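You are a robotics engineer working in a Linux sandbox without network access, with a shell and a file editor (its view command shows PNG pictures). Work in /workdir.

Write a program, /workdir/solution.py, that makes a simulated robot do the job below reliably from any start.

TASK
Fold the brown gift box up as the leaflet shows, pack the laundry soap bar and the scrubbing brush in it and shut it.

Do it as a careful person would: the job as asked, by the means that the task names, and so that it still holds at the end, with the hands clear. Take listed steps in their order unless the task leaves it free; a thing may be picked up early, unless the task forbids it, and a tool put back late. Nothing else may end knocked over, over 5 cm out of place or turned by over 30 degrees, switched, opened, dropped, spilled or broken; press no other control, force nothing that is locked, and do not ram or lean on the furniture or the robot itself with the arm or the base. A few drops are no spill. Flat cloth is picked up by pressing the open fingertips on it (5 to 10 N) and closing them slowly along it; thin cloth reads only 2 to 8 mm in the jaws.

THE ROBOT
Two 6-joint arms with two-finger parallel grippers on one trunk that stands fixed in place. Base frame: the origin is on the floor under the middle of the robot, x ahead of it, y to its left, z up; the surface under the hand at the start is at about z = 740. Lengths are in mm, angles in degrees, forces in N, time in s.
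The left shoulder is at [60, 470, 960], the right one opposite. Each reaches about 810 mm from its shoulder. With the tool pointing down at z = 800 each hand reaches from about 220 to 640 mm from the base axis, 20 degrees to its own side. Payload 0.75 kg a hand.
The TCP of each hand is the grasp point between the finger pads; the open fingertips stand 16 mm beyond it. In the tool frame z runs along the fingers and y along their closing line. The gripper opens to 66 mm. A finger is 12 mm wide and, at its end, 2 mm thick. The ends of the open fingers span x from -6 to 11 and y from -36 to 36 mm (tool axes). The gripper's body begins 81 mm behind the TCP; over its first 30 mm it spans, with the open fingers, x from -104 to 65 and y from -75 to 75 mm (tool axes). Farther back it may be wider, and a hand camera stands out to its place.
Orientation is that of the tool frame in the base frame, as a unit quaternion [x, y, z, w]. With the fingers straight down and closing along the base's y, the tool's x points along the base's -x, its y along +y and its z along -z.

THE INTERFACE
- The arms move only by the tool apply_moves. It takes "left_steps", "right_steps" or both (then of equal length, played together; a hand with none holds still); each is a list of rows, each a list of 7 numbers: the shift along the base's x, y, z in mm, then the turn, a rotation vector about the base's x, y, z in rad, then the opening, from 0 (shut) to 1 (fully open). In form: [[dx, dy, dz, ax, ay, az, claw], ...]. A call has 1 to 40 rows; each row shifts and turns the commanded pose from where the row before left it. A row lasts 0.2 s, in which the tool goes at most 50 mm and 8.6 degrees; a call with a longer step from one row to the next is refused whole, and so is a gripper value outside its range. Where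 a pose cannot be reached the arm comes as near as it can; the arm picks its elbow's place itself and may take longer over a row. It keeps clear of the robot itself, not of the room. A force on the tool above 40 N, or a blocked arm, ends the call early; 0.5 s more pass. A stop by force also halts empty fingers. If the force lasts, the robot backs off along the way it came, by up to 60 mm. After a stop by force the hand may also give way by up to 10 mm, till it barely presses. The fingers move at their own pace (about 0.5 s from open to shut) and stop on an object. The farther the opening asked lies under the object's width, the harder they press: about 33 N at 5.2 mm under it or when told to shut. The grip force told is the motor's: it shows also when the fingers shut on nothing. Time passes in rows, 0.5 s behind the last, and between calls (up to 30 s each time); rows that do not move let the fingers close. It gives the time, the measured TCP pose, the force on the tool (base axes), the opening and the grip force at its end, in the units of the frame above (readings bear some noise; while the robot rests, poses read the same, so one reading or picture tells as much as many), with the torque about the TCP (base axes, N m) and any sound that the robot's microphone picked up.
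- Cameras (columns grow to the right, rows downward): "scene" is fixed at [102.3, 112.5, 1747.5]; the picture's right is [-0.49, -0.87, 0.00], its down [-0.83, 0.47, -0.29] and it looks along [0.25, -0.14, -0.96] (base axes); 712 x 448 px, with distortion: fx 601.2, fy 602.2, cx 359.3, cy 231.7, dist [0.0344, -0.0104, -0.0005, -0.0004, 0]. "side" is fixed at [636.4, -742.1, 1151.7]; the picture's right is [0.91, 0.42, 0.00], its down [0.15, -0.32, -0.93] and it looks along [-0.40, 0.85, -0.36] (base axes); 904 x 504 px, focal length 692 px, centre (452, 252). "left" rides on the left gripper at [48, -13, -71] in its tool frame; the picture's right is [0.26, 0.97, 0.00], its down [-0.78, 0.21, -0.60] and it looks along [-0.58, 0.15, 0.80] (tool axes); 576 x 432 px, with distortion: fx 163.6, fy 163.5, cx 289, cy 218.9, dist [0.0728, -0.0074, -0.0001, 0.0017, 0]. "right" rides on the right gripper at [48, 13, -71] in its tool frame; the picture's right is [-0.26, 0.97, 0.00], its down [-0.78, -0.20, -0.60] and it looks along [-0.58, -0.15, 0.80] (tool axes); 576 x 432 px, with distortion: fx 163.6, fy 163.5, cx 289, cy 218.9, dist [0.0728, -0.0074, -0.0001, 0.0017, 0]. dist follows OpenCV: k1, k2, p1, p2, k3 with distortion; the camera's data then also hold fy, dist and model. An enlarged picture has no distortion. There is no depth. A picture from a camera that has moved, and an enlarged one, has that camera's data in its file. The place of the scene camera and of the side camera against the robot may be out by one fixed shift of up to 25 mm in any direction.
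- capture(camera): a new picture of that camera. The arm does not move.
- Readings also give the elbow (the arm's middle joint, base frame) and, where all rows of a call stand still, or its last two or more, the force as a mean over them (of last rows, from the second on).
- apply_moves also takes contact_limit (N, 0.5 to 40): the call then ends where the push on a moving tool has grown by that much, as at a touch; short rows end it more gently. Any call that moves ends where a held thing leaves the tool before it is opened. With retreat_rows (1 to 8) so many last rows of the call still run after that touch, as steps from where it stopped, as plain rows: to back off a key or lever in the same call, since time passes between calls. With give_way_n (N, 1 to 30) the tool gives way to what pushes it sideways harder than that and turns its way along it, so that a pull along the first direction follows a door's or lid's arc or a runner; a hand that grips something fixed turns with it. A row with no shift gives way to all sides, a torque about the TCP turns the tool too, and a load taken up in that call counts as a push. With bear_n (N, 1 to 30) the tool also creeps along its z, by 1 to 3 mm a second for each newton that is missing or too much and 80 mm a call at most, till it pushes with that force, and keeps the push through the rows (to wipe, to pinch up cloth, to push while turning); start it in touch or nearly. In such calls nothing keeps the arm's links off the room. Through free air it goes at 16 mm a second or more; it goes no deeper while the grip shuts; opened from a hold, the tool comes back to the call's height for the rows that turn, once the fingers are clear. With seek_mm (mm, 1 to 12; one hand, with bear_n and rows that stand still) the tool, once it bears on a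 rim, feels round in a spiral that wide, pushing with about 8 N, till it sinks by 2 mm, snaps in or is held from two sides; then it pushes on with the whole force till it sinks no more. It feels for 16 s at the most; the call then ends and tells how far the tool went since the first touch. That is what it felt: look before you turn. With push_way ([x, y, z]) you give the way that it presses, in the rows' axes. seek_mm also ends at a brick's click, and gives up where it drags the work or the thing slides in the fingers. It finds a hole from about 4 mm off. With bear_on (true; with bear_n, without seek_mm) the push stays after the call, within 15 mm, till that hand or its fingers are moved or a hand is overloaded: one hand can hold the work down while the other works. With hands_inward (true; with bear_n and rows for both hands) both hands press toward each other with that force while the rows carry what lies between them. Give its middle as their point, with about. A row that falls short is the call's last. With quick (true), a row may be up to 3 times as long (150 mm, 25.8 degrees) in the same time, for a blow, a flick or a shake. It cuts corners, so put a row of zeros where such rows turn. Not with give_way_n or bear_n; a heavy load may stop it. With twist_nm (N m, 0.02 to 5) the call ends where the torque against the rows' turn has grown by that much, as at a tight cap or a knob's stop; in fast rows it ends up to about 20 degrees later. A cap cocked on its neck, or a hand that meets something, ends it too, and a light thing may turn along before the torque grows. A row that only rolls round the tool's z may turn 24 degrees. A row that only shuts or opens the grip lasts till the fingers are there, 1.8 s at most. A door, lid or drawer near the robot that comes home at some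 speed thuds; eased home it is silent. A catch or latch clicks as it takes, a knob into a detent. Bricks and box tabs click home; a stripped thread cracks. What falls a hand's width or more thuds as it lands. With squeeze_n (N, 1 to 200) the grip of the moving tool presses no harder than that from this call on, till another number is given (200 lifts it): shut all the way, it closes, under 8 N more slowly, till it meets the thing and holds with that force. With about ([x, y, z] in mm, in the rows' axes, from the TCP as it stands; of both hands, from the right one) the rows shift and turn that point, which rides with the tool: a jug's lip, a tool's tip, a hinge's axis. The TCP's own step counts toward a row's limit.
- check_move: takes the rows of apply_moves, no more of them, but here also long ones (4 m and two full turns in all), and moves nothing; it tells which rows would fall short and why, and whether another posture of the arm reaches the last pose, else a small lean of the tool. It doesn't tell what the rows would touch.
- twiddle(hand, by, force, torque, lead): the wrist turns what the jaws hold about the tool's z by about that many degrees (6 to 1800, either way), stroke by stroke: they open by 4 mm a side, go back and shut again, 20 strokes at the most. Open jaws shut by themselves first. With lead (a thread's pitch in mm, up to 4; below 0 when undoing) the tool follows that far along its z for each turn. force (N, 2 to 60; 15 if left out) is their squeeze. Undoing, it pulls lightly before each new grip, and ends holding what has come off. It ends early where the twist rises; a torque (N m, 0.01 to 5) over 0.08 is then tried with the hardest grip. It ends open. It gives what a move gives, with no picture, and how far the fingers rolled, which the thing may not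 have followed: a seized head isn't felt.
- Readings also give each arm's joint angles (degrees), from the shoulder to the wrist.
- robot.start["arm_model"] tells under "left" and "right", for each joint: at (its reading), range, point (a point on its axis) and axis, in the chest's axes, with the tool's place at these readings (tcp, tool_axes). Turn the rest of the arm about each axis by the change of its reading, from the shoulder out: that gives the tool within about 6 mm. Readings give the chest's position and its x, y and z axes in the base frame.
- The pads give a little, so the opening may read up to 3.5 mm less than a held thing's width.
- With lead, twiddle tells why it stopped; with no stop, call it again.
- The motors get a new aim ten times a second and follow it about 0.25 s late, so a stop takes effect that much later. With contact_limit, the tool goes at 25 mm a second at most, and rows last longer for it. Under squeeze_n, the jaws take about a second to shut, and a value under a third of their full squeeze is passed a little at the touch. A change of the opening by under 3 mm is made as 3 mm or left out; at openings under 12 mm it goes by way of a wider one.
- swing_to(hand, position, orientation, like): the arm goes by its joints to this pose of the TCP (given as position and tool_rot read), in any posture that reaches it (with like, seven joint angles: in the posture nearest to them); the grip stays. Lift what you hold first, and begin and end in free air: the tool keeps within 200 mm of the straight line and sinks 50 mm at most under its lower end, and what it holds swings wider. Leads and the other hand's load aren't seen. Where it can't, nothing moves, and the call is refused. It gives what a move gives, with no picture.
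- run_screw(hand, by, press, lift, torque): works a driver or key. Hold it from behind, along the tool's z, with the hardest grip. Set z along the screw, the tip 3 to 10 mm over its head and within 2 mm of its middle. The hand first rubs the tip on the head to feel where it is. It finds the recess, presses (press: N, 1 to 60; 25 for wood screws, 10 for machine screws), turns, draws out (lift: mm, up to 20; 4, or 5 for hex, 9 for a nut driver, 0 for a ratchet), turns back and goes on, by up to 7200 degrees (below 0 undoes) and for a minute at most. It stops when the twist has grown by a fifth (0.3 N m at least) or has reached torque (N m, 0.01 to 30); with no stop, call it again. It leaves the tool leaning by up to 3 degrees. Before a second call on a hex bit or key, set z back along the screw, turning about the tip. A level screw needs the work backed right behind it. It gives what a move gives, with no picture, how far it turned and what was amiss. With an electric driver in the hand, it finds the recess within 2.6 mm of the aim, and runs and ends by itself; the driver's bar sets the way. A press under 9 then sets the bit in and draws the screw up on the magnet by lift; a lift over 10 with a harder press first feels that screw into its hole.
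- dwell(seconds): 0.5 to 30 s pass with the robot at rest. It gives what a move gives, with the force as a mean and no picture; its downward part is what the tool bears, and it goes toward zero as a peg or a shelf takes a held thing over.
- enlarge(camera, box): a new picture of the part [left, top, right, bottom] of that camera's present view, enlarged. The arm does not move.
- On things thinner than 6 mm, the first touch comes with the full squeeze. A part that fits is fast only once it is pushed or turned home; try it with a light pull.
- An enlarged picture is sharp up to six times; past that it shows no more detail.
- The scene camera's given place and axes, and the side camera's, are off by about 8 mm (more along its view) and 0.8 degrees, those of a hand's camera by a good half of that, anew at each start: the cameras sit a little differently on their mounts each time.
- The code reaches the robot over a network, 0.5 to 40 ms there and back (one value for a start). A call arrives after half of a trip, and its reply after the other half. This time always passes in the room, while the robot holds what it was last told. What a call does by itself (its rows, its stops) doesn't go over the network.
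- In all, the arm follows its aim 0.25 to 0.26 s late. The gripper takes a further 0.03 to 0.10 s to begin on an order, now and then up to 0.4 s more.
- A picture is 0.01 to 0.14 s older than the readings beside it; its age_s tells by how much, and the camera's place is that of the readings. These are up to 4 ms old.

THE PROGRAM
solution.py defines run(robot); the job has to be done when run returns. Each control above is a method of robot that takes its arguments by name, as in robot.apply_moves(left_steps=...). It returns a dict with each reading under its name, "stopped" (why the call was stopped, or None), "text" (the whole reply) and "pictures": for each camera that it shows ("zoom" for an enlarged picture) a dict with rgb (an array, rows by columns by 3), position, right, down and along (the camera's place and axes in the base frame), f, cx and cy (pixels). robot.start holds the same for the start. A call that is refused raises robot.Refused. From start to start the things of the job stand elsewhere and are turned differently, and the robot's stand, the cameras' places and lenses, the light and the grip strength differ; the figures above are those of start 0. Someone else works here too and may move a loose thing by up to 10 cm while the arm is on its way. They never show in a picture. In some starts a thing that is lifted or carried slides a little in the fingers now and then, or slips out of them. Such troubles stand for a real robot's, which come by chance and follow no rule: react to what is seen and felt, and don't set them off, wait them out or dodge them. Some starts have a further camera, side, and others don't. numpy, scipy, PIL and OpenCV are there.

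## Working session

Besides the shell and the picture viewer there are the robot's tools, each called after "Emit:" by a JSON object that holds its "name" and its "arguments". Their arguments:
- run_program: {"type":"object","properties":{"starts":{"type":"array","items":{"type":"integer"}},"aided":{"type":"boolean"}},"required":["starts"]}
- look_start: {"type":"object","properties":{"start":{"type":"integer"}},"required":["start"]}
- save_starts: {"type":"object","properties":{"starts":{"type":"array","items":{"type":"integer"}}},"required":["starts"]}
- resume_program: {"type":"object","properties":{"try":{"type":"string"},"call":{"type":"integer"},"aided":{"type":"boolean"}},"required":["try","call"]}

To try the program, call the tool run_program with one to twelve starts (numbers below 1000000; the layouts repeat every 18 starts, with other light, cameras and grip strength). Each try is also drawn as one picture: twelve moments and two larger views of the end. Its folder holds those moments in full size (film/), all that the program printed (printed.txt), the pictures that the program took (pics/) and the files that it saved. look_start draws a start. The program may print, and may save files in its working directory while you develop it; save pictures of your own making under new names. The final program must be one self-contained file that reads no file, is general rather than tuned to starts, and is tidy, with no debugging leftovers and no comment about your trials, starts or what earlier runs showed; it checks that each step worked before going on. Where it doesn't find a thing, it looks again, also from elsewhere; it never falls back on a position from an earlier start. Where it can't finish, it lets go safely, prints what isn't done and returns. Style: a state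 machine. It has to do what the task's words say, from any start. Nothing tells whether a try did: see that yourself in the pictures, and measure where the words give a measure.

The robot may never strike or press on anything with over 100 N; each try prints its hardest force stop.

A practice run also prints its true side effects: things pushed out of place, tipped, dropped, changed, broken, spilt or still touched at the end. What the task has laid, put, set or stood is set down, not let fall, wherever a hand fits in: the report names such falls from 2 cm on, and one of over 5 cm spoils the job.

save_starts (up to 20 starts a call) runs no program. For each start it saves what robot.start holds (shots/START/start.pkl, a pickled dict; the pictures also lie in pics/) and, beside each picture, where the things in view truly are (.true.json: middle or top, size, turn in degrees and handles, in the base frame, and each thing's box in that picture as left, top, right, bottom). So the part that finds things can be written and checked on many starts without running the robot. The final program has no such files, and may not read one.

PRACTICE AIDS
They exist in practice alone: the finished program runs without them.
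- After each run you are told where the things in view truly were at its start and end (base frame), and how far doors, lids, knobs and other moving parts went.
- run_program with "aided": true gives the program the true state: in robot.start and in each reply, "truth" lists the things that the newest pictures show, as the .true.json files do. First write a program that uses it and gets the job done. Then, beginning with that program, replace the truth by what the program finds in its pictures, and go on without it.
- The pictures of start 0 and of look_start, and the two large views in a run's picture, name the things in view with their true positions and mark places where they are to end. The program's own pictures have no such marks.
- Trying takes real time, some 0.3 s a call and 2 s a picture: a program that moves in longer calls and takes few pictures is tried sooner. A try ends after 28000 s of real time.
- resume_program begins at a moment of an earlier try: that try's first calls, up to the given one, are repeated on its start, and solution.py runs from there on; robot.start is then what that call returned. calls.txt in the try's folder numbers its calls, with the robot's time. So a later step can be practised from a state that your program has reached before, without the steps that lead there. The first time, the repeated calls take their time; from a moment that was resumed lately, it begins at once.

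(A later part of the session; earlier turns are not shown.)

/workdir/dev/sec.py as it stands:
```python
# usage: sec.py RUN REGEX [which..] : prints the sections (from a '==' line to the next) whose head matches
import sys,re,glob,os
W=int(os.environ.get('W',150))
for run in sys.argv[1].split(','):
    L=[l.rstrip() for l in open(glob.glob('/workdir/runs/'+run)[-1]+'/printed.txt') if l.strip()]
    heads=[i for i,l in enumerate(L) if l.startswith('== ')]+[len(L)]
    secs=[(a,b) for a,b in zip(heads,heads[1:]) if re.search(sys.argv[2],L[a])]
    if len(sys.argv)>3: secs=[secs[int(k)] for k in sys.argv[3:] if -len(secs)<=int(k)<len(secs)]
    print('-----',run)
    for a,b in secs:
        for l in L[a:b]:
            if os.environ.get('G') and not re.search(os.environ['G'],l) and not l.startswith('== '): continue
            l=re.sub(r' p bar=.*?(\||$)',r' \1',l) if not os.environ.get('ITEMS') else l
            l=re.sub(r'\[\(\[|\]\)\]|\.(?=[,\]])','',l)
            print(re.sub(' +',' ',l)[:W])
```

```bash
cd /workdir && sed -n 1,330p src/m4_vision.py
```

```text
# ---------------------------------------------------------------- seeing the box

class View:
    """One picture. Cardboard stands out by its `tone`, the log of red over blue, whatever the light."""

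    def __init__(self, source, picture, reading=None):
        self.source, self.reading = source, reading
        axes = np.stack([picture[key] for key in ("right", "down", "along")], 1)
        self.camera = self.given = Frame(Rotation.from_matrix(axes).as_matrix(), np.array(picture["position"], float))
        self.focal = np.array([picture["f"], picture.get("fy", picture["f"])])
        self.centre = np.array([picture["cx"], picture["cy"]])
        self.lens = np.array(picture.get("dist", np.zeros(5)), float)
        log = np.log(cv2.GaussianBlur(np.float32(picture["rgb"]), (0, 0), 0.7) + 8)
        lit = log.max(-1) > np.percentile(log[..., 0], 85) - 1.5
        self.maps = np.dstack([log[..., 0] - log[..., 2], log.mean(-1), cv2.erode(np.float32(lit), np.ones((3, 3)))])

    def gain(self, square):
        return 1 + square * (self.lens[0] + square * (self.lens[1] + square * self.lens[4]))

    def project(self, points):
        """The pixels of points in the base frame; far outside the picture for what the lens cannot show."""
        local = (points - self.camera.origin) @ self.camera.rot
        x, y = (local[..., i] / np.maximum(local[..., 2], 1e-3) for i in (0, 1))
        square = np.minimum(x * x + y * y, 5.0)
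        gain, (p1, p2) = self.gain(square), self.lens[2:4]
        bent = np.stack([x * gain + 2 * p1 * x * y + p2 * (square + 2 * x * x),
                         y * gain + 2 * p2 * x * y + p1 * (square + 2 * y * y)], -1)
        return np.where(square[..., None] < 5, self.centre + self.focal * bent, -9999.0)

    def sample(self, pixels):
        """Tone, lightness and whether they can be trusted, at an array of pixels."""
        flat = np.float32(pixels).reshape(-1, 2)
        padded = np.pad(flat, ((0, -len(flat) % 512 or 512), (0, 0))).reshape(-1, 512, 2)
        found = cv2.remap(self.maps, padded, None, cv2.INTER_LINEAR, borderMode=cv2.BORDER_CONSTANT)
        return found.reshape(-1, 3)[:len(flat)].reshape(*pixels.shape[:-1], 3)

    def mask(self, balls, radii, blocks):
        """Leaves out of the picture these spheres and these cuboids, each given as a frame and two corners."""
        height, width = self.maps.shape[:2]
        bent = (np.dstack(np.meshgrid(np.arange(1.5, width, 4), np.arange(1.5, height, 4))) - self.centre) / self.focal
        straight = bent
        for _ in range(6):
            straight = bent / self.gain(np.minimum((straight * straight).sum(-1, keepdims=True), 5))
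        rays = unit(np.dstack([straight, np.ones(straight.shape[:2])])) @ self.camera.rot.T
        balls = balls - self.camera.origin
        reach = np.linalg.norm(balls, axis=1)
        apart = reach > radii + 8
        hidden = (rays @ balls[apart].T > np.sqrt(reach[apart] ** 2 - radii[apart] ** 2)).any(-1)
        for frame, low, high in blocks:
            eye, way = frame.inverse()(self.camera.origin), rays @ frame.rot + 1e-9
            near, far = np.sort([(low - eye) / way, (high - eye) / way], 0)
            hidden |= np.maximum(near.max(-1), 0) < far.min(-1)
        self.maps[..., 2] *= cv2.resize(np.float32(~hidden), (width, height))


class Outline:
    """The panels as convex slabs, and their outlines cut into short straight pieces, on the flat blank."""
    PIECE = 17.0

    def __init__(self):
        self.names = list(PANELS)
        self.planes = np.tile([0.0, 0.0, 1.0, BOARD], (len(PANELS), 10, 1))
        self.planes[:, -1] = 0, 0, -1, 0
        pieces = []
        for number, panel in enumerate(PANELS.values()):
            corners = np.pad(panel.outline, ((0, 0), (0, 1)))
            for edge, (a, b) in enumerate(zip(corners, np.roll(corners, 1, 0))):
                out = unit(np.cross(b - a, Z))
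                out *= np.sign(out @ (a - corners.mean(0)))
                self.planes[number, edge] = *out, out @ a
                count = int(np.ceil(np.linalg.norm(b - a) / self.PIECE))
                pieces += [(number, a + (b - a) * (i + 0.5) / count, (b - a) / count, out) for i in range(count)]
        self.panel, self.middle, self.span, self.out = map(np.array, zip(*pieces))
        tabs = (self.middle[:, 1] < -195) & (abs(abs(self.middle[:, 0]) - 52) < 16)
        self.middle[tabs] -= Y * 2.4
        self.carries = np.array([[crease in lineage(name) for crease in CREASES] for name in PANELS])

    def posed(self, box, angles):
        """The rotations and origins of all panels in the base frame."""
        frames = panel_frames(angles)
        return (box.rot @ np.array([frames[name].rot for name in self.names]),
                box(np.array([frames[name].origin for name in self.names])))

    def first_hit(self, rots, origins, eye, points):
        """How far beyond each point the ray from the eye first meets a panel, and which one."""
        normals = self.planes[..., :3] @ np.swapaxes(rots, 1, 2)
        gaps = self.planes[..., 3] - (normals * (eye - origins)[:, None]).sum(-1)
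        rates = (unit(points - eye) @ normals.reshape(-1, 3).T).reshape(-1, *gaps.shape) + 1e-12
        enter = np.where(rates < 0, gaps / rates, 0).max(-1)
        leave = np.where(rates > 0, gaps / rates, np.inf).min(-1)
        hits = np.where(enter < leave, enter, np.inf)
        return hits.min(-1) - np.linalg.norm(points - eye, axis=-1), hits.argmin(-1)

    def contours(self, view, rots, origins, among=None):
        """The pieces of outline that the camera sees against the table or against cardboard well behind them."""
        chosen = np.arange(len(self.panel)) if among is None else np.flatnonzero(among[self.panel])
        panel, eye = self.panel[chosen], view.camera.origin
        middle, span, out = ((rots[panel] @ part[chosen, :, None])[..., 0] for part in (self.middle, self.span, self.out))
        up, middle = rots[panel, :, 2], middle + origins[panel]
        sight = eye - middle - up * BOARD / 2
        above, before = (sight * up).sum(-1, keepdims=True), (sight * out).sum(-1, keepdims=True)
        on_top = (above > 0) != (before > 0)
        middle = middle + up * BOARD * on_top
        across = unit(out * abs(above) + up * abs(before) * (2 * on_top - 1))
        stride = view.project(middle + across) - view.project(middle)
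        seen = np.flatnonzero(view.sample(view.project(middle + across))[:, 1] > 0)
        behind, backing = self.first_hit(rots, origins, eye, middle[seen] + across[seen] * 2.5)
        inside, _ = self.first_hit(rots, origins, eye, middle[seen] - across[seen] * 0.7)
        flush = (abs(((middle[seen] - origins[backing]) * rots[backing, :, 2]).sum(-1)) < 7) & (behind < np.inf)
        kept = (behind > 7) & (inside > -9) & ~flush
        seen = seen[kept]
        return Contours(panel[seen], middle[seen], span[seen], across[seen], stride[seen], np.isinf(behind[kept]))


@dataclass
class Contours:
    """Pieces of the box's contours in one view. `across` points away from the cardboard; `stride` is a mm of it in pixels."""
    panel: np.ndarray
    middle: np.ndarray
    span: np.ndarray
    across: np.ndarray
    stride: np.ndarray
    bare: np.ndarray

    @property
    def scale(self):
        return np.linalg.norm(self.stride, axis=-1)

    def evidence(self, view, reach):
        """How much it looks like such a contour, from 0 to 1, at each pixel up to `reach` from where it should be."""
        points = view.project(self.middle[:, None] + self.span[:, None] * np.linspace(-0.4, 0.4, 5)[:, None])
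        steps = np.arange(-reach - 2, reach + 3)[:, None] * unit(self.stride)[:, None, None]
        found = view.sample(points[:, :, None] + steps)
        profile, trusted = found.mean(1), found[..., 2].mean(1) > 0.7
        drop = (profile[:, :-4] + profile[:, 1:-3] - profile[:, 3:-1] - profile[:, 4:]) / 2
        strength = np.where(self.bare[:, None], np.maximum(drop[..., 0], 0) / 0.15, abs(drop[..., 1]) / 0.2)
        return strength ** 2 / (1 + strength ** 2), trusted[:, :-4] & trusted[:, 4:], strength

    def offsets(self, view, spread):
        """How far out each piece is seen, in mm, and how sure that is. `spread` is the doubt beforehand, in pixels."""
        reach = int(min(40, 2.5 * spread.max(initial=0) + 2))
        likeness, trusted, strength = self.evidence(view, reach)
        peaks = (strength[:, 1:-1] >= strength[:, :-2]) & (strength[:, 1:-1] > strength[:, 2:]) & trusted[:, 1:-1]
        steps = np.arange(1 - reach, reach)
        scores = np.where(peaks, likeness[:, 1:-1] ** 2 * np.exp(-0.5 * (steps / spread[:, None]) ** 2), 0)
        best, rows = scores.argmax(1), np.arange(len(scores))
        low, top, high = (strength[rows, best + i] for i in range(3))
        shift = steps[best] + 0.5 * (high - low) / np.maximum(2 * top - low - high, 1e-6)
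        return shift / self.scale, scores.max(1) / (scores.sum(1) + 0.06)

    def support(self, view, slack):
        """For each piece, from -1 to 1, whether the picture shows it within `slack` mm; 0 where it cannot tell."""
        likeness, trusted, _ = self.evidence(view, 4)
        near = np.exp(-0.5 * (np.arange(-4, 5) / (1.0 + slack * self.scale[:, None])) ** 4)
        length = np.linalg.norm(view.project(self.middle + self.span) - view.project(self.middle), axis=-1)
        weight = trusted[:, 4] * np.minimum(length / 12, 1) * np.where(self.bare, 1, 0.7)
        return weight * np.clip(3 * ((likeness * trusted * near).max(1) - 0.42), -1, 1), weight


OUTLINE = Outline()


class Ground:
    """A view laid onto the table top: how much warmer and how much lighter than the table each cell looks."""
    CELL = 4.0
    CORNER = np.array([40.0, -660.0])
    SHAPE = (220, 330)

    def __init__(self, view):
        self.eye = view.camera.origin
        self.cells = self.CORNER + self.CELL * np.moveaxis(np.indices(self.SHAPE), 0, -1)
        tone, light, trust = np.moveaxis(view.sample(view.project(np.dstack([self.cells, np.full(self.SHAPE, TABLE_Z)]))), -1, 0)
        self.known = (trust > 0.9) & (np.linalg.norm(self.cells - self.eye[:2], axis=-1) < 4 * (self.eye[2] - TABLE_Z))
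        middle = self.known & (abs(self.cells - (450, 0)) < (230, 450)).all(-1)
        self.known &= middle.sum() > 500
        grey = np.percentile(tone[middle], 18) if self.known.any() else 0.0
        self.warmth = tone - grey
        self.lightness = light - (np.median(light[middle & (abs(self.warmth) < 0.08)]) if self.known.any() else 0.0)

    def rising(self, values, low, high):
        """-1 up to `low`, 1 from `high` on, 0 where the cell was not seen."""
        return np.float32(np.interp(values, (low, high), (-1, 1)) * self.known)

    def cover(self, solids, shape, corner):
        """Which cells of a map with that corner are hidden by convex solids, given by their corners."""
        covered = np.zeros(shape, np.uint8)
        for corners in solids:
            scale = (self.eye[2] - TABLE_Z) / np.maximum(self.eye[2] - corners[:, 2:], 100)
            shadow = (self.eye[:2] + (corners[:, :2] - self.eye[:2]) * scale - corner) / self.CELL
            cv2.fillConvexPoly(covered, cv2.convexHull(np.int32(shadow[:, ::-1] * 8)), 1, cv2.LINE_8, 3)
        return covered

    def leave_out(self, solids, margin=8):
        grown = np.ones((2 * int(margin / self.CELL) + 1,) * 2)
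        self.known &= cv2.dilate(self.cover(solids, self.SHAPE, self.CORNER), grown) == 0

    def match(self, likeness, place, solids, rim):
        """How well solids that stand at `place` would fit at each cell instead."""
        extent = abs(np.vstack(solids) - (*place[:2], TABLE_Z)).max(0)
        half = int(min(130, (extent[:2].max() + extent[2] + 2.5 * rim) / self.CELL))
        shape = self.cover(solids, (2 * half + 1, 2 * half + 1), place[:2] - half * self.CELL)
        template = shape - cv2.GaussianBlur(np.float32(shape), (0, 0), rim / self.CELL)
        return cv2.matchTemplate(np.pad(likeness, half), template, cv2.TM_CCORR) / (abs(template).sum() + 1e-6)


def best_place(grounds, likenesses, solids, near, reach, yaws, rim):
    """The place on the table, within reach of `near`, where solids fit best, and how well they fit there."""
    allowed = np.linalg.norm(grounds[0].cells - near[:2], axis=-1) < reach
    best = (-np.inf, None)
    for yaw in yaws:
        frame = on_table([*near[:2], yaw])
        fit = sum(ground.match(likeness, near, [frame(corners) for corners in solids], rim)
                  for ground, likeness in zip(grounds, likenesses))
        cell = np.unravel_index(np.where(allowed, fit, -np.inf).argmax(), fit.shape)
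        if fit[cell] > best[0]:
            best = (fit[cell], np.array([*grounds[0].cells[cell], yaw]))
    return best


def slabs(angles):
    """The corners of each panel, in the box frame."""
    return [frame(np.pad(PANELS[name].outline, ((0, 0), (0, 1)), constant_values=BOARD))
            for name, frame in panel_frames(angles).items()]


def block(name):
    """The corners of a loose thing, from the middle of its foot."""
    return np.array(list(itertools.product((-0.5, 0.5), (-0.5, 0.5), (0, 1)))) * SIZES[name]


def find_table(grounds):
    """The table's edge next to the robot, beyond which there is most grey and least floor, and its two ends."""
    grey = np.clip(sum(ground.rising(-ground.warmth, -0.17, -0.07) for ground in grounds), -1, 1) - 0.03
    cells = grounds[0].cells
    near, marks, best = np.linalg.norm(cells, axis=-1) < 610, np.arange(-1200, 1201, 4), (-np.inf, None)
    for yaw in np.arange(-60, 61, 1.5):
        way = turn(Z, yaw)[:2, 0]
        gains = np.cumsum(np.histogram(cells[near] @ way, marks, weights=grey[near])[0][::-1])[::-1]
        if gains.max() > best[0]:
            best = (gains.max(), on_table([*(way * marks[gains.argmax()]), yaw]))
    local = (cells - best[1].origin[:2]) @ best[1].rot[:2, :2]
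    sums = np.cumsum(np.histogram(local[..., 1], marks, weights=grey * (abs(local[..., 0] - 90) < 78))[0])
    return best[1], (marks[sums.argmin() + 1], marks[sums.argmax() + 1])


def find_leaflet(grounds, edge, near):
    """The foot of the leaflet, a light board that leans back, and how well it fits."""
    likenesses = [ground.rising(cv2.morphologyEx(ground.lightness, cv2.MORPH_CLOSE, np.ones((7, 7))), 0.12, 0.32)
                  for ground in grounds]
    place = np.array([*(near[:2] + edge.rot[:2, 0] * 300), edge.flat()[2]])
    for reach, turns in ((260, range(-30, 31, 6)), (50, range(-6, 7, 2))):
        fit, place = best_place(grounds, likenesses, [LEAFLET], place, reach, place[2] + np.array(turns), 25)
    return fit, on_table(place)


def find_thing(name, grounds, near, reach):
    """Where the blue and white soap bar or the wooden brush lies, and how well it fits."""
    if name == "brush":
        likenesses = [ground.rising(np.maximum(ground.warmth, -ground.lightness - 0.4), 0.25, 0.5) for ground in grounds]
    else:
        likenesses = [ground.rising(np.minimum(np.maximum(-ground.warmth, ground.lightness - abs(ground.warmth)),
                                               cv2.dilate(-ground.warmth * ground.known, np.ones((11, 11)))), 0.15, 0.4)
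                      for ground in grounds]
    seen_only = [np.where(ground.known, likeness, np.float32(-1)) for ground, likeness in zip(grounds, likenesses)]
    fit, place = best_place(grounds, seen_only, [block(name)], near, reach, range(0, 180, 12), 9)
    place = best_place(grounds, likenesses, [block(name)], place, 30, place[2] + np.arange(-12, 13, 3), 9)[1]
    return fit, on_table(place)


def twist(before, after):
    """The small motion from one frame to another, as the shift of the base's origin and the turn."""
    spin = to_rotvec(after.rot @ before.rot.T)
    return np.append(after.origin - before.origin - np.cross(spin, before.origin), spin)


FINGER_OUTLINE = np.array([(15.6, 17.5, -20), (8.75, 0.3, 16.4), (-1.25, 0, 15.6), (-17.7, 4.5, -30)])


class Sight:
    """A Kalman filter over the box's place, its creases, and how the arms and the cameras truly stand."""
    PART = {"box": slice(0, 3), "angles": slice(3, 17), "left": slice(17, 35), "right": slice(35, 53), "scene": slice(53, 59)}
    DRIFT = np.concatenate([[0.3, 0.3, 0.1], np.full(14, 0.5), Calibration.DRIFT, Calibration.DRIFT, [0.3] * 3, [0.01] * 3])

    def __init__(self):
        self.state = np.zeros(len(self.DRIFT))
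        self.cov = np.diag(np.concatenate([self.DRIFT[:17], Calibration.SPREAD, Calibration.SPREAD, [14] * 3, [0.6] * 3]) ** 2)

    @property
    def box(self):
        return on_table(self.state[:3])

    @property
    def angles(self):
        return dict(zip(CREASES, self.state[self.PART["angles"]].tolist()))

    def calibration(self, hand):
        return Calibration(hand, self.state[self.PART[hand]])

    def assume(self, index, values, spreads):
        """Forgets what was known of a part of the state, and takes these values for it."""
        index = np.atleast_1d(np.arange(len(self.state))[index])
        self.state[index], self.cov[index], self.cov[:, index] = values, 0, 0
        self.cov[index, index] = np.square(spreads)

    def loosen(self, slid):
        self.cov[:3, :3] += np.diag([slid, slid, slid / 2.5]) ** 2

    def loosen_arm(self, hand, doubt):
        """What has been learnt of an arm holds less well in a new posture."""
        index = self.PART[hand].start + np.arange(3, 9)
        self.cov[index, index] += (doubt * np.array([0.1, 0.1, 0.1, 1, 1, 1])) ** 2

    def assume_angle(self, name, angle, spread):
        self.assume(3 + CREASES.index(name), angle, spread)

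    def camera(self, view, change=0.0):
        values = self.state[self.PART[view.source]] + change
        if view.source not in HANDS:
            return nudged(view.given, values)
        calibration = Calibration(view.source, values)
        return calibration.camera(calibration.true_pose(view.reading))

    def camera_twists(self, view):
        steps = np.eye(len(self.state[self.PART[view.source]])) * 0.05
        return np.array([twist(self.camera(view), self.camera(view, step)) for step in steps]).T / 0.05

    def box_twists(self, rots, origins):
        """How a unit of each of the box's coordinates, and a degree of each crease, move what they carry."""
```

```bash
cd /workdir && sed -n 330,465p src/m4_vision.py; python3 dev/sec.py 068_start3 'ShutLid' 0 | tail -12;  python3 dev/sec.py 068_start8,068_start11,068_start14 'ShutLid' 0
```

```text
        """How a unit of each of the box's coordinates, and a degree of each crease, move what they carry."""
        points, axes = (np.array(part)[..., None] for part in zip(*map(crease_axis, CREASES)))
        points = np.vstack([self.box.origin, (rots[1:] @ points)[..., 0] + origins[1:]])
        axes = np.radians(np.vstack([Z, (rots[1:] @ axes)[..., 0]]))
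        return np.vstack([np.eye(6)[:2], np.hstack([np.cross(points, axes), axes])]).T

    def refine(self, views, among=None, rounds=7):
        """Takes in what the views show of the contours of the panels, looking ever closer round where they should be."""
        start, prior = self.state.copy(), self.cov + np.diag(self.DRIFT ** 2)
        firmness, cov = np.linalg.inv(prior), 0.0
        twists = [self.camera_twists(view) for view in views]
        for width in 0.55 ** np.arange(rounds):
            posed_panels, found = OUTLINE.posed(self.box, self.angles), []
            box_twists = self.box_twists(*posed_panels)
            for view, camera_twists in zip(views, twists):
                view.camera = self.camera(view)
                contours = OUTLINE.contours(view, *posed_panels, among)
                wrenches = np.hstack([contours.across, np.cross(contours.middle, contours.across)])
                rows = np.zeros((len(wrenches), len(start)))
                rows[:, :17] = wrenches @ box_twists
                rows[:, 3:17] *= OUTLINE.carries[contours.panel]
                rows[:, self.PART[view.source]] = -wrenches @ camera_twists
                doubt = np.sqrt((rows @ (prior * width ** 2 + cov) * rows).sum(1))
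                offsets, sure = contours.offsets(view, doubt * contours.scale + 1.2)
                noise = (0.6 / contours.scale) ** 2 + np.where(contours.bare, 0.6, 1.5) ** 2 + (doubt / 4) ** 2
                found.append((rows, offsets, sure, noise))
            rows, offsets, sure, noise = map(np.concatenate, zip(*found))
            weights = sure / noise
            for _ in range(5):
                cov = np.linalg.inv(firmness + rows.T @ (rows * weights[:, None]))
                change = cov @ (rows.T @ (weights * offsets) - firmness @ (self.state - start))
                weights = sure / (noise + (offsets - rows @ change) ** 2)
            self.state = self.state + change
        self.cov = cov
        for view in views:
            view.camera = self.camera(view)

    def support(self, views, angles, among=None, slack=1.0):
        """For each panel, how much speaks for its contours on balance, and how much of them is in view."""
        posed_panels, sums = OUTLINE.posed(self.box, angles), np.zeros((2, len(PANELS)))
        for view in views:
            contours = OUTLINE.contours(view, *posed_panels, among)
            sums += [np.bincount(contours.panel, part, len(PANELS)) for part in contours.support(view, slack)]
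        return sums

    def see_fingers(self, view):
        """Finds how a hand's camera sits on its mount from the dark outlines of the open fingers."""
        corners = np.array([(FINGER_OUTLINE + Y * view.reading.width / 2) * (1, finger, 1) for finger in (1, -1)])
        points = corners[:, :-1, None] + np.diff(corners, axis=1)[:, :, None] * np.linspace(0.2, 0.8, 6)[:, None]
        values, firmness = np.zeros(6), np.diag(Calibration.SPREAD[Calibration.MOUNT] ** -2)

        def pixels(mount):
            view.camera = Calibration(view.source, np.append(np.zeros(12), mount)).mount
            return view.project(points)

        for reach in (22, 9, 7, 5, 5):
            at = pixels(values)
            out = unit(at[:, :, -1] - at[:, :, 0])[:, :, None, ::-1] * (1, -1)
            out = out * np.sign(((at - at[:, ::2].mean((1, 2))[:, None, None]) * out).sum(-1).mean(-1))[..., None, None]
            steps = np.arange(-reach, reach, 0.5)
            light = view.sample(at[..., None, :] + steps[:, None] * out[..., None, :])[..., 1]
            rise = light[..., 4:] - light[..., :-4]
            near = abs(steps - steps[rise.argmax(-1) + 2][..., None] - 0.5) < 3
            slope = np.maximum(np.gradient(np.exp(light), axis=-1), 0) * near + 1e-9
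            offsets, sure = (slope @ steps / slope.sum(-1)).ravel(), rise.max(-1) > 0.5
            sure[:, 1] &= reach < 8
            rows = np.array([((pixels(values + step) - at) * out).sum(-1).ravel() for step in np.eye(6) * 0.1]).T / 0.1
            change = np.zeros(6)
            for misfit in (20, reach / 3, reach / 6, reach / 6):
                weights = 2 * sure.ravel() / (1 + ((offsets - rows @ change) / misfit) ** 2)
                cov = np.linalg.inv(firmness + rows.T @ (rows * weights[:, None]))
                change = cov @ (rows.T @ (weights * offsets) - firmness @ values)
            values = values + change
        mount = slice(self.PART[view.source].stop - 6, self.PART[view.source].stop)
        self.assume(mount, values, 0)
        self.cov[mount, mount] = 1.5 * cov
        view.camera = self.camera(view)

    def search_box(self, views, near, reach, turn_by):
        """Looks for the box all over a part of the table."""
        grounds = [Ground(view) for view in views]
        likenesses = [ground.rising(ground.warmth, 0.2, 0.45) for ground in grounds]
        yaws = near[2] + np.arange(-turn_by, turn_by + 1, 5)
        self.assume(self.PART["box"], best_place(grounds, likenesses, slabs(self.angles), near, reach, yaws, 14)[1], (8, 8, 2.5))

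    def agreement(self, views, among=None):
        """From -1 to 1, how well the views show the box as it is taken to be."""
        support, weight = self.support(views, self.angles, among).sum(1)
        return support / (weight + 4)

    def try_refine(self, views, among=None):
        """Refines, but goes back to what was known before if the views do not agree with the outcome."""
        before = self.state.copy(), self.cov.copy()
        self.refine(views, among)
        if self.agreement(views, among) > 0.35:
            return True
        self.state, self.cov = before
        for view in views:
            view.camera = self.camera(view)
        return False

    def scan(self, views, among, names, choices, margin):
        """Takes that one of these settings of some creases which the views show best, by a margin over the present one."""
        angles = self.angles
        choices = np.vstack([[angles[name] for name in names], choices])
        scores = np.array([self.support(views, {**angles, **dict(zip(names, choice))}, among, 1.5)[0].sum() for choice in choices])
        best = np.argmax(scores - margin * np.minimum(abs(choices - choices[0]).sum(1) / 15, 1))
        if best:
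            for name, angle in zip(names, choices[best]):
                self.assume_angle(name, angle, 3.0)

    def track(self, views, doubtful):
        """Finds the box in new views, and the angles of the creases named and of any others that do not fit."""
        def carried(creases):
            return OUTLINE.carries[:, np.isin(CREASES, list(creases))].any(1)

        place = self.state[:3].copy()
        self.loosen(5.0)
        for reach, turn_by in ((40, 15), (170, 45), (500, 180), (None, None)):
            if self.try_refine(views, ~carried(doubtful)):
                break
            if reach is None:
                self.assume(self.PART["box"], place, (5, 5, 2.5))
                raise Trouble("the box is not to be seen")
            self.search_box(views, place, reach, turn_by)
        for name in CREASES:
            among = carried([name]) & ~carried(other for other in doubtful if name in lineage(other)[1:])
            support, weight = self.support(views, self.angles, among, 1.5).sum(1)
            if name == "wall top" or not (name in doubtful or support < 0.2 * weight - 1):
                continue
            names, choices = [name], np.arange(-48 if name in EARS else 0, 121, 3)[:, None]
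            if name == "inner wall":
                names, choices = ROLL[1:], [(part * bend, bend - part * bend) for bend in range(0, 181, 5) for part in (0.1, 0.3, 0.5)]
            self.scan(views, among, names, choices, 1.5 if name in doubtful else 5.0)
        if not self.try_refine(views):
            raise Trouble("the box does not look as it should")
 lag -4, -3, 1]), ([0, 4, 4 tip -33,-4,111 F -2,-5,-8 A -17,-78,65 F -1,10,1 t=1047 #720 (399,1,-37) bw=85 l=66 lf=72
 lag -6, -4, -0]), ([-0, 3, 4 tip -32,-3,113 F 4,-6,-10 A -17,-68,65 F -1,12,3 t=1048 #721 (400,0,-37) l=65 lf=88 lbe=92
 lag -8, -4, -6]), ([-2, 3, 3 tip -30,-4,114 F 5,-9,-16 A -16,-67,66 F -4,6,10 t=1048 #722 (401,-1,-36) l=64 lf=91
 lag -10, -3, -11]), ([-2, 6, 5 tip -28,-6,112 F 11,-10,-21 A -14,-70,63 F -3,3,10 t=1050 #723 (402,-3,-36) bw=86 lf=90
 lag -11, -5, -15]), ([-3, 5, 6 tip -28,-5,111 F 15,-10,-27 A -14,-70,63 F -3,6,9 t=1050 #724 (402,-3,-36) bw=84 l=66 lf=88
 lag -11, -4, -17]), ([-2, 6, 7 tip -28,-7,108 F 13,-8,-27 A -13,-75,61 F -4,3,12 t=1052 #725 (402,-3,-36) l=67 lf=82 lbe=91 brush=388,31,758,-127,0
 let go tip -36,-15,80 F -0,-1,-2 A -21,-124,111 F -0,-6,4 t=1054 #726 (405,8,-37) bw=90 l=80 lf=19 lbe=90 rlw=94
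 lag 1, -3, 7 tip -37,-15,72 F 0,-0,-3 A -21,-125,110 F -1,-6,4 t=1055 #727 (405,8,-37) l=85
 lag -0, -1, -1 tip -35,-16,68 F 3,-1,-7 A -21,-125,110 F 0,-6,3 t=1055 #728 (406,7,-37) l=88 lf=14
 down tip -35,-16,68 F 4,-1,-14 A -21,-125,110 F 0,-6,3 t=1056 #729 (406,7,-37) lf=12 brush=392,40,758,-127,0
 down tip -35,-16,67 F 1,-0,-18 A -21,-125,110 F 0,-5,4 t=1057 #730 (406,7,-37) lf=5.5
 done t=1062 #735 (406,6,-36) fw=90 wt=80 iw=100 bw=48 l=48 lf=19 ls=91 lfe=90 lbe=90 llw=94 rs=89 rfe=90 rbe=95? rlw=94? | err -5,3,-0 wt+10 iw-10 lf
----- 068_start8
== ShutLid lid left cost 1.5 z -0,-7,-7 tip -0,275,62 anchor 0,-71,61 -3,5,-8
 glance err 0,-5,-0 lfe+8 rfe-5
 glance err 0,-5,-0 lfe+7 rfe-6
 over tip 6,0,141 F 8,-5,-2 A -1,-68,63 F 0,1,-18 t=902 #679 (326,-90,-28) fw=90 bw=90 l=44 lfe=91
 down tip 1,-10,110 F -2,1,-4 A -2,-125,111 F -1,-5,3 t=905 #681 (326,-90,-28) fw=90 l=61 lfe=90
 glance err 0,-5,1 lfe+8 rfe-5
 poised 151 tip 1,-10,109 F -1,0,-3 A -1,-113,91 F 0,3,-2 t=907 #684 (326,-90,-28)
 lag 1, -1, 3]), ([-1, 1, 3 tip -1,-11,103 F 4,-4,-6 A -0,-96,75 F 0,7,-0 t=908 #685 (326,-90,-28) l=65 lf=60
 lag -2, -1, 1]), ([-3, 3, 3 tip 2,-10,105 F 1,-4,-8 A 2,-86,69 F 0,9,-0 t=909 #686 (328,-91,-28) lf=75
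 lag -2, -1, 1]), ([-2, 4, 5 tip 2,-10,105 F 1,-4,-12 A 3,-78,63 F -1,11,5 t=910 #687 (328,-91,-28) lf=87
 lag -4, -2, -0]), ([-3, 4, 4 tip 4,-8,106 F 4,-6,-11 A 3,-68,64 F 1,15,-3 t=911 #688 (331,-89,-29) fw=90 bw=90 l=63 lf=98 lfe=90 rfe=90
 lag -8, -2, -6]), ([-5, 2, 2 tip 8,-8,107 F 8,-8,-12 A 5,-66,66 F -2,4,10 t=912 #689 (334,-91,-31) fw=90 l=62 lf=102 lfe=90 rfe=90
 lag -0, 3, 3]), ([ 2, -3, 2 tip 3,-17,90 F -1,-2,-3 A -4,-64,66 F -0,1,3 t=913 #690 (332,-93,-33) bw=88 l=76 lf=108
 lag 3, -2, 7]), ([-2, -3, -3 tip -2,-16,81 F -3,1,-2 A -1,-63,72 F -1,-3,4 t=913 #691 (335,-87,-33) bw=87 l=83 lf=94
 lag 2, -1, 4]), ([-2, -3, -3 tip -2,-16,79 F 5,-3,-2 A -1,-67,72 F -2,-4,3 t=914 #692 (335,-87,-33) l=84
 let go tip -1,-17,79 F 4,-3,-3 A -2,-123,109 F -1,-5,3 t=916 #693 (335,-87,-33)
 lag 3, 0, 4 tip -1,-18,67 F -2,1,-4 A -2,-123,109 F -2,-4,4 t=917 #694 (335,-87,-33) l=91 lf=89
 lag 3, -0, 1 tip -2,-16,59 F 10,-5,-10 A -2,-123,109 F -2,-3,4 t=918 #695 (335,-86,-33) l=94 lf=85 ls=90
 down tip -2,-17,59 F 2,-1,-15 A -2,-123,109 F -1,-4,3 t=919 #696 (335,-87,-33) lf=86 brush=308,-59,758,-120,0
 done t=925 #701 (335,-87,-33) fw=90 wt=88 iw=92 bw=88 l=95 lf=85 ls=90 lfe=90 lbe=90 llw=90 rs=90? rfe=90 rbe=96? rlw=94 | err 0,-5,-0 l-4 lf-10 lfe+
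#### CHECK t=925 #701 (335,-87,-33) fw=90 wt=88 iw=92 bw=88 l=95 lf=85 ls=90 lfe=90 lbe=90 llw=90 rs=90? rfe=90 rbe=96? rlw=94 
 done t=933 #706 (335,-87,-33) fw=90 wt=88 iw=92 bw=88 l=95 lf=85 ls=90 lfe=90 lbe=90 llw=90 rs=90? rfe=90 rbe=96? rlw=94 | err 0,-5,-0 l-4 lf-11 lfe+
The box is folded, packed and shut.
END t=933 #706 (335,-87,-33) fw=90 wt=88 iw=92 bw=88 l=95 lf=85 ls=90 lfe=90 lbe=90 llw=90 rs=90? rfe=90 rbe=96? rlw=94 
----- 068_start11
== ShutLid lid right cost 1.2 z -0,-7,-7 tip -0,273,68 anchor 0,-71,61 3,6,-7
 glance err 6,-4,-0 wt+10 iw-9 l+5 lf-4 lfe+6
 glance err 5,-4,-0 wt+10 iw-9 l+5 lf-4 lfe+6
 over tip -3,1,138 F -7,-4,-2 A 2,-69,62 F -1,2,-18 t=1076 #739 (343,3,-153) bw=90 l=45 brush=378,14,759,-63,0
 down tip -0,-9,107 F 3,0,-3 A 3,-125,111 F 1,-4,4 t=1080 #741 (343,3,-153) l=64 brush=378,14,758,-63,0
 glance err 5,-4,-0 wt+10 iw-9 lf-4 lfe+6
 poised 155 tip -1,-9,107 F 2,0,-2 A 1,-111,90 F -1,3,-2 t=1082 #744 (343,3,-153)
 lag 1, 2, 3]), ([-3, 1, 0 tip 1,-5,107 F 7,1,1 A -2,-93,78 F 0,3,-1 t=1083 #745 (343,3,-153) bw=89 lf=58
 lag -0, 1, 1]), ([-2, -1, 0 tip -0,-6,109 F -5,-4,-3 A -2,-85,71 F -1,6,-0 t=1084 #746 (343,4,-153) l=63 lf=71
 lag -3, 0, 1]), ([-2, -3, 5 tip -3,-6,109 F -8,-6,-7 A -3,-77,64 F -1,10,2 t=1085 #747 (344,4,-153) lf=84 brush=379,15,758,-63,0
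 lag -4, 4, -2]), ([-2, -4, 4 tip -3,-2,112 F 2,-4,-10 A -3,-69,65 F 0,10,3 t=1086 #748 (344,4,-153) bw=86 l=64 lf=92
 lag -4, 1, -3]), ([-2, -0, 2 tip -4,-7,108 F -4,-5,-8 A -2,-65,67 F 0,2,9 t=1087 #749 (344,5,-153) bw=90 l=62 lf=106
 lag 6, -1, 8]), ([-2, 1, -1 tip 5,-15,91 F 2,-0,-3 A -1,-63,70 F 1,-2,3 t=1088 #750 (345,0,-153) bw=87 l=79 lf=94
 lag 6, -0, 3]), ([-3, 3, -4 tip 5,-15,91 F -3,-2,-3 A -1,-63,74 F 2,-3,3 t=1089 #751 (345,0,-153)
 lag 3, -1, 1]), ([-1, 4, -4 tip 1,-16,88 F -3,-1,-3 A 2,-67,73 F 1,-6,4 t=1089 #752 (346,0,-153) l=80 brush=381,12,758,-64,0
 let go tip 1,-16,88 F -4,-1,-2 A 2,-123,112 F 1,-5,2 t=1091 #753 (346,0,-153)
 lag 4, 2, 6 tip 4,-14,71 F -0,0,-3 A 2,-124,112 F 3,-5,4 t=1092 #754 (346,0,-153) bw=88 l=89 lf=90 llw=94
 lag 3, 1, 2 tip 2,-14,65 F -6,-1,-4 A 2,-124,112 F 1,-5,3 t=1093 #755 (346,0,-153) l=93 lf=87
 down tip 1,-13,61 F 1,2,-7 A 2,-124,112 F 2,-5,3 t=1094 #756 (346,0,-153) l=95 lf=85
 down tip 1,-13,61 F -0,1,-13 A 2,-124,112 F 1,-4,3 t=1095 #757 (346,0,-153)
 down tip 1,-13,61 F 1,1,-18 A 2,-124,112 F 2,-5,2 t=1095 #758 (346,0,-153)
 done t=1102 #763 (346,0,-153) fw=90 wt=80 iw=99 bw=88 l=95 lf=85 ls=90? lfe=90 lbe=96? llw=94 rs=90 rfe=90 rbe=90 rlw=91 | err 6,-7,-0 wt+10 iw-9 l-6
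#### CHECK t=1102 #763 (346,0,-153) fw=90 wt=80 iw=99 bw=88 l=95 lf=85 ls=90? lfe=90 lbe=96? llw=94 rs=90 rfe=90 rbe=90 rlw=91 
 done t=1109 #768 (346,0,-153) fw=90 wt=80 iw=99 bw=88 l=95 lf=85 ls=90? lfe=90 lbe=90 llw=94? rs=90 rfe=90 rbe=90 rlw=91 | err 6,-8,-0 wt+10 iw-9 l-7
The box is folded, packed and shut.
END t=1109 #768 (346,0,-153) fw=90 wt=80 iw=99 bw=88 l=95 lf=85 ls=90? lfe=90 lbe=90 llw=94? rs=90 rfe=90 rbe=90 rlw=91 
----- 068_start14
== ShutLid lid left cost 1.2 z -0,-7,-7 tip -0,274,66 anchor 0,-71,61 -1,6,-8
 glance err 1,-4,1 lfe+7 llw+12 rfe+7
 glance err 2,-4,1 lfe+6 llw+12 rfe+6
 over tip 5,-0,139 F 5,-5,-2 A 0,-67,64 F -1,1,-16 t=1132 #821 (375,37,-11) fw=90 bw=90 l=46
 down tip 3,-11,108 F -1,1,-3 A -1,-121,110 F -3,-5,3 t=1136 #823 (375,37,-11) fw=90 l=63 llw=88
 glance err 0,-5,1 lfe+7 llw+11 rfe+7
 poised 154 tip 5,-10,108 F -1,-0,-3 A -2,-110,90 F 2,3,-2 t=1138 #827 (375,37,-11)
 lag 0, -0, 3]), ([-0, 1, 2 tip 5,-8,107 F -4,2,1 A -1,-95,77 F 3,6,-2 t=1140 #828 (375,37,-11) lf=54
 lag -1, -2, 0]), ([-1, 1, 1 tip 5,-6,110 F -5,0,0 A -1,-86,70 F 3,8,-2 t=1140 #829 (375,37,-11) l=62 lf=72
 lag -1, -1, 0]), ([-2, 4, 4 tip 6,-7,110 F 1,-5,-8 A 1,-79,65 F 3,10,1 t=1142 #830 (376,36,-11) lf=83 brush=350,38,758,-100,0
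 lag -2, -1, -1]), ([-2, 8, 6 tip 7,-7,111 F 2,-6,-13 A 2,-74,62 F 3,13,5 t=1142 #831 (377,35,-10) lf=91
 lag -5, 0, -3]), ([-2, 0, 2 tip 10,-10,109 F 4,-6,-8 A -0,-66,67 F -1,2,8 t=1143 #832 (379,33,-11) l=62 lf=106
 lag 1, -0, 6]), ([ 1, -4, -4 tip 4,-12,92 F 1,-1,-2 A -4,-62,73 F -3,-3,4 t=1144 #833 (378,40,-12) bw=87 l=78 lf=94
 lag 1, -1, 4]), ([ 3, -5, -3 tip 3,-13,90 F 4,-3,-4 A -5,-63,72 F -3,-4,2 t=1145 #834 (378,40,-12) l=80
 lag 0, 1, 4]), ([ 0, -2, -2 tip 5,-16,85 F 1,-0,-2 A -2,-69,71 F -4,-6,5 t=1146 #835 (378,40,-12) l=82
 let go tip 5,-16,85 F 0,0,-2 A 4,-124,110 F -4,-5,3 t=1148 #836 (378,40,-12)
 lag 0, 1, 5 tip 5,-16,72 F 4,-2,-3 A 4,-125,110 F -4,-6,3 t=1149 #837 (378,40,-12) l=89 lf=90
 lag -0, -1, 3 tip 5,-13,63 F -1,1,-4 A 4,-125,110 F -4,-6,4 t=1150 #838 (378,40,-12) l=94 lf=86
 down tip 5,-13,61 F 3,-1,-12 A 4,-125,110 F -4,-5,4 t=1150 #839 (378,40,-12) l=95 lf=85
 down tip 5,-13,61 F 0,0,-17 A 4,-125,110 F -3,-5,3 t=1151 #840 (378,40,-12)
 done t=1156 #845 (378,40,-12) fw=90 wt=88 iw=91 bw=88 l=95 lf=85 ls=90 lfe=90 lbe=90 llw=88 rs=90? rfe=90 rbe=90 rlw=96? | err 1,-3,0 l-5 lf-14 lfe+7
#### CHECK t=1156 #845 (378,40,-12) fw=90 wt=88 iw=91 bw=88 l=95 lf=85 ls=90 lfe=90 lbe=90 llw=88 rs=90? rfe=90 rbe=90 rlw=96? 
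 done t=1163 #850 (378,40,-12) fw=90 wt=88 iw=91 bw=88 l=95 lf=85 ls=90 lfe=90 lbe=90 llw=88 rs=90? rfe=90 rbe=90 rlw=96? | err 1,-3,0 l-5 lf-14 lfe+7
The box is folded, packed and shut.
END t=1163 #850 (378,40,-12) fw=90 wt=88 iw=91 bw=88 l=95 lf=85 ls=90 lfe=90 lbe=90 llw=88 rs=90? rfe=90 rbe=90 rlw=96? 
```

```bash
cd /workdir && W=125 G='press|done' python3 dev/sec.py 068_start3,068_start1,068_start14,068_start0 '== Fold (left|right) side' | sed -E 's/ A .* t=[0-9]+//'
```

```text
----- 068_start3
== Fold right side left cost 2.2 z -4,-3,-8 tip 149,52,10 anchor -20,0,3 0,5,-9
 press tip 58,50,31 F -6,-0,-15 #117 (329,99,5)
 press tip 56,50,28 F -7,1,-17 #118 (329,99,5) rs=145 rfe=-21 rbe=-21
 press tip 54,49,25 F -9,2,-19 #119 (329,99,5) rs=149 rfe=-34 rbe=-34
 press tip 51,49,19 F -9,3,-20 #120 (329,99,5) rs=158 rfe=-69 rbe=-64
 done t=190 #126 (329,99,5) ls=10 rs=83 rfe=-32 rbe=-30 | err -7,3,-0
== Fold left side right cost 1.1 z 4,2,-9 tip -150,-51,10 anchor 45,0,3 -2,-1,-10
 press tip -54,-45,26 F 6,-0,-15 #157 (426,32,64) ls=144 lfe=-21 lbe=-21
 press tip -53,-45,25 F 1,2,-18 #158 (426,32,64) ls=146 lfe=-26 lbe=-26
 press tip -52,-45,23 F 7,-1,-23 #159 (426,32,64) ls=149 lfe=-33 lbe=-33
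 press tip -50,-45,21 F -0,2,-20 #160 (426,32,64) ls=154 lfe=-52 lbe=-52
 done t=264 #166 (426,32,64) ls=84 lfe=-30 lbe=-30 rs=83 rfe=-32 rbe=-30 | err -7,4,-0
== Fold left side right cost 0.9 z 4,2,-9 tip -114,-51,51 anchor 45,0,3 -2,-1,-10
 press tip -55,-50,20 F -1,1,-12 #186 (428,29,64) ls=156 lfe=-63 lbe=-62
 press tip -54,-50,18 F 2,3,-18 #187 (428,29,64) ls=160 lfe=-73 lbe=-73
 press tip -54,-50,17 F 9,-1,-23 #188 (428,29,64) ls=161 lfe=-77 lbe=-77
 press tip -54,-50,17 F 6,0,-25 #189 (428,29,64) lfe=-78 lbe=-78
 done t=297 #195 (428,29,64) ls=92 lfe=-38 lbe=-38 rs=83 rfe=-32 rbe=-30 | err -7,4,-0
----- 068_start1
== Fold right side left cost 0.9 z -4,-2,-9 tip 150,1,10 anchor -70,-50,3 1,2,-10
 press tip 56,-1,29 F -5,-0,-13 #97 (352,106,32) rs=144 rfe=-18 rbe=-18
 press tip 55,-1,27 F -7,2,-18 #98 (352,106,32) rs=147 rfe=-28 rbe=-28
 press tip 53,-1,24 F -8,3,-21 #99 (352,106,32) rs=151 rfe=-41 rbe=-41
 press tip 50,-1,18 F -10,5,-17 #100 (351,106,32) rs=160 rfe=-74 rbe=-74
 done t=138 #106 (352,107,32) rs=85 rfe=-35 rbe=-35 | err 4,-1,0
== Fold left side right cost 1.5 z 4,5,-8 tip -153,-53,9 anchor 45,-50,3 -2,-1,-10
 press tip -55,-50,29 F 9,1,-13 #165 (402,108,41) ls=148 lfe=-32 lbe=-32
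 press tip -54,-50,27 F -0,-2,-18 #166 (402,108,41) ls=151 lfe=-42 lbe=-42
 press tip -53,-50,24 F 4,-1,-20 #167 (402,108,41) ls=154 lfe=-52 lbe=-56
 press tip -53,-50,24 F 9,-2,-25 #168 (402,108,41) lbe=-58
 done t=229 #174 (402,108,41) ls=86 lfe=-25 lbe=-27 rs=84 rfe=-35? rbe=-35 | err 6,-1,-0
----- 068_start14
== Fold right side left cost 1.4 z -4,-2,-9 tip 149,-49,10 anchor -45,-100,3 0,5,-9
 press tip 59,-51,32 F -5,-0,-15 #121 (313,177,18)
 press tip 57,-51,30 F -7,2,-21 #122 (313,177,18) rs=142 rfe=-9 rbe=-9
 press tip 56,-51,29 F -7,-0,-22 #123 (313,177,18) rs=145 rfe=-16 rbe=-16
 press tip 55,-51,27 F -8,-1,-23 #124 (313,177,18) rs=147 rfe=-21 rbe=-21
 done t=179 #130 (313,177,18) rs=80 rfe=-6.8 rbe=-6.8 | err -1,-0,1
== Fold right side left cost 1.4 z -4,-2,-9 tip 114,-49,51 anchor -70,-100,3 0,5,-9
 press tip 59,-49,31 F -5,-0,-16 #150 (314,179,18)
 press tip 58,-50,29 F -5,0,-18 #151 (314,179,18) rs=145 rfe=-16 rbe=-16
 press tip 57,-49,28 F -6,-3,-23 #152 (314,179,18) rs=147 rfe=-21 rbe=-21
 press tip 57,-49,27 F -8,-0,-24 #153 (314,179,18) rs=148 rfe=-26 rbe=-26
 done t=210 #159 (314,179,18) rs=85 rfe=-10 rbe=-10 | err -1,-0,1
== Fold left side right cost 1.4 z 4,3,-8 tip -150,-2,10 anchor 45,50,3 -1,-2,-10
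 press tip -53,1,28 F 3,2,-13 #217 (441,64,54) ls=147 lfe=-28 lbe=-28
 press tip -53,1,27 F 5,0,-20 #218 (441,64,54) ls=148 lfe=-31 lbe=-31
 press tip -51,1,25 F 1,0,-21 #219 (441,64,54) ls=151 lfe=-43 lbe=-43
 press tip -52,1,18 F 3,-1,-19 #220 (441,64,54) ls=159 lfe=-71 lbe=-71
 done t=309 #226 (441,63,54) ls=86 lfe=-34 lbe=-34 rs=84 rfe=-10 rbe=-10 | err 1,0,0
----- 068_start0
== Fold right side right cost 1.6 z -4,3,-8 tip 151,-52,10 anchor -45,0,3 -1,-2,-10
 press tip 58,-49,30 F -6,-1,-14 #53 (336,76,-25) rs=143 rfe=-16 rbe=-15
 press tip 56,-50,27 F -5,3,-19 #54 (336,76,-25) rs=147 rfe=-25 rbe=-25
 press tip 54,-49,24 F -8,-4,-21 #55 (336,76,-25) rs=152 rfe=-44 rbe=-44
 press tip 51,-50,20 F -10,-5,-21 #56 (336,76,-25) rs=159 rfe=-65 rbe=-70
 done t=75 #62 (337,76,-25) rs=86 rfe=-31 rbe=-34 | err -1,-4,-1
== Fold left side right cost 1.1 z 4,2,-9 tip -149,-51,10 anchor 45,0,3 -1,-2,-10
 press tip -52,-46,25 F 5,1,-16 #118 (397,66,73) ls=147 lfe=-27 lbe=-27
 press tip -52,-46,24 F 8,-1,-19 #119 (397,66,73) ls=149 lfe=-33 lbe=-33
 press tip -51,-45,17 F -1,5,-17 #120 (397,66,73) ls=159 lfe=-70 lbe=-70
 press tip -50,-45,16 F 6,-0,-21 #121 (397,66,73) ls=160 lfe=-75 lbe=-75
 done t=178 #127 (397,65,73) ls=88 lfe=-36 lbe=-36 rs=85 rfe=-31 rbe=-34 | err -0,-4,-0
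```

```bash
cd /workdir && ITEMS=1 W=170 python3 dev/sec.py 068_start17 'Transfer' ; head -5 runs/068_start17/printed.txt | cut -c1-200;  ITEMS=1 W=170 python3 dev/sec.py 068_start1 'Transfer|Drag' 0 1; ITEMS=1 W=170 G='spot|gripped|TROUBLE|done' python3 dev/sec.py 068_start14 'Transfer|Drag|Pack'
```

```text
----- 068_start17
== Transfer soap bar right cost 0.4 z 2,-3,-9 tip -400,-405,13
 spot 440,-16,39 true 448,-23,754,-142
 TROUBLE a finger has landed on the soap bar t=15 #10 (349,199,74)
 done t=19 #15 (349,199,74) p bar=448,-23,754,-142,0 brush=604,-97,755,-167,0 | err -8,6,0
#### SIDES t=19 #15 (349,199,74) p bar=448,-23,754,-142,0 brush=604,-97,755,-167,0 cpu 6
== Transfer brush right cost 1.9 z 3,-5,-8 tip -520,-43,13
 spot 600,-92,12 true 604,-97,755,-167
 gripped 0.0 tip -330,-87,11 F 1,-1,-1 A 246,15,306 F -2,-4,3 t=240 #170 (416,181,109) brush=661,-160,755,-168,0
 TROUBLE the brush is not between the fingers t=240 #170 (416,181,109)
 done t=248 #175 (416,181,109) ls=86 lfe=-36 lbe=-36 llw=1.0 rs=82 rfe=92 rbe=-33 p bar=448,-23,754,-142,0 brush=661,-160,755,-168,0 | err -6,7,1
 TROUBLE no place on the table suits the next step t=248 #175 (416,181,109)
 done t=263 #179 (416,181,109) ls=86 lfe=-36 lbe=-36 llw=1.0 rs=82 rfe=92 rbe=-33 p bar=448,-23,754,-142,0 brush=661,-160,755,-168,0 | err -6,7,1
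 TROUBLE no place on the table suits the next step t=263 #179 (416,181,109)
 done t=280 #183 (416,181,109) ls=86 lfe=-36 lbe=-36 llw=1.0 rs=82 rfe=92 rbe=-33 p bar=448,-23,754,-142,0 brush=661,-160,755,-168,0 | err -6,8,1
 TROUBLE no place on the table suits the next step t=280 #183 (416,181,109)
 done t=296 #187 (416,181,109) ls=86 lfe=-36 lbe=-36 llw=1.0 rs=82 rfe=92 rbe=-33 p bar=448,-23,754,-142,0 brush=661,-160,755,-168,0 | err -6,8,1
 TROUBLE no place on the table suits the next step t=296 #187 (416,181,109)
Not done: turn the ears in; roll the front wall over the ears and lock its tabs; fold the lid's wings and flap; raise the back wall; pack the soap bar and the brush; shut
END t=296 #187 (416,181,109) ls=86 lfe=-36 lbe=-36 llw=1.0 rs=82 rfe=92 rbe=-33 p bar=448,-23,754,-142,0 brush=661,-160,755,-168,0
   edge 127,127,45 -684,-72 leaflet 420,516,47
   done t=6 #4 (349,199,74)  p bar=448,-23,754,-142,0 brush=604,-97,755,-167,0 | err -9,6,1 
   edge 127,127,45 -696,-80 leaflet 432,516,47 soap bar 440,-16,36 brush 600,-88,9
#### CLEAR t=6 #4 (349,199,74)  p bar=448,-23,754,-142,0 brush=604,-97,755,-167,0 cpu 4
== Transfer soap bar right cost 0.4 z 2,-3,-9 tip -400,-405,13
----- 068_start1
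== Transfer soap bar right cost 0.4 z 3,-1,-9 tip 30,-484,13
 spot 488,-136,99 true 486,-139,754,98
 gripped 47.5 tip -18,-275,12 F 3,-0,-2 A 131,284,301 F 1,0,-2 t=15 #11 (353,105,32)
 done t=28 #23 (353,105,32) p bar=639,-285,754,17,0 brush=595,-107,755,-58,0 | err 4,-1,0
== Drag brush right cost 1.0 z 5,0,-9 tip 91,-295,31
 glance err 4,-1,0
 TROUBLE the box is not where it was t=34 #26 (353,105,32)
 done t=40 #31 (353,105,32) p bar=639,-285,754,17,0 brush=595,-107,755,-58,0 | err 3,-1,0
----- 068_start14
== Drag soap bar right cost 1.1 z 4,2,-9 tip 190,-374,28
 done t=33 #22 (313,175,18) p bar=560,-53,754,81,0 brush=538,77,755,39,0 | err -0,0,0
== Transfer soap bar right cost 2.0 z 5,-4,-8 tip 152,-537,13
 spot 560,-56,81 true 560,-53,754,81
 gripped 49.1 tip 165,-297,15 F 6,1,-1 A 75,226,301 F 2,-2,3 t=45 #29 (313,175,18)
 done t=66 #41 (313,175,18) p bar=631,-290,754,-12,0 brush=538,77,755,39,0 | err 0,-0,0
== Drag brush left cost 0.6 z 2,-4,-9 tip 211,-158,31
 done t=85 #57 (313,175,18) p bar=631,-290,754,-12,0 brush=573,133,755,41,0 | err -1,0,0
== Transfer brush left cost 2.3 z 3,-3,-9 tip 302,-81,13
 spot 572,136,42 true 573,133,755,41
 gripped 43.7 tip 238,-119,12 F 3,-5,-1 A -182,-564,308 F -3,-0,-1 t=96 #63 (313,175,18) brush=574,134,758,43,5
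 done t=111 #76 (313,175,18) p bar=631,-290,754,-12,0 brush=630,184,755,3,0 | err -1,0,0
== Pack soap bar right cost 1.4 z 0,5,-9 tip 33,5,16
 spot 632,-296,168 true 631,-290,754,-12
 TROUBLE the soap bar has been moved t=1041 #757 (392,39,-19)
 done t=1048 #762 (392,39,-19) fw=90 wt=90 iw=90 bw=28 lf=51 ls=90 lfe=90 lbe=93 llw=86 rs=89? rfe=90 rbe=92? rlw=97 p bar=631,-290,754,-12,0 brush=630,184,755,3,0 | err 
== Pack soap bar right cost 1.0 z 0,4,-9 tip 33,5,16
 spot 636,-296,168 true 631,-290,754,-12
 gripped 47.6 tip 331,-240,12 F 4,2,-1 A -196,337,309 F -1,0,3 t=1058 #769 (392,39,-19)
 done t=1074 #781 (392,39,-19) fw=90 wt=90 iw=90 bw=28 lf=51 ls=90 lfe=90 lbe=93 llw=86 rs=89 rfe=90 rbe=92? rlw=97? p bar=424,30,757,72,0 brush=630,184,755,3,0 | err 2,-
== Pack brush left cost 2.1 z -1,-4,-9 tip -33,5,16
 spot 624,180,3 true 630,184,755,3
 gripped 43.7 tip 172,210,11 F -0,0,-1 A 61,-455,312 F 1,0,2 t=1083 #787 (392,39,-19) brush=630,185,756,3,0
 done t=1098 #799 (392,39,-19) fw=90 wt=90 iw=90 bw=28 lf=51 ls=90 lfe=90 lbe=93 llw=86 rs=89 rfe=90 rbe=92? rlw=97? p bar=430,27,757,68,0 brush=366,44,758,-108,0 | err 2
```

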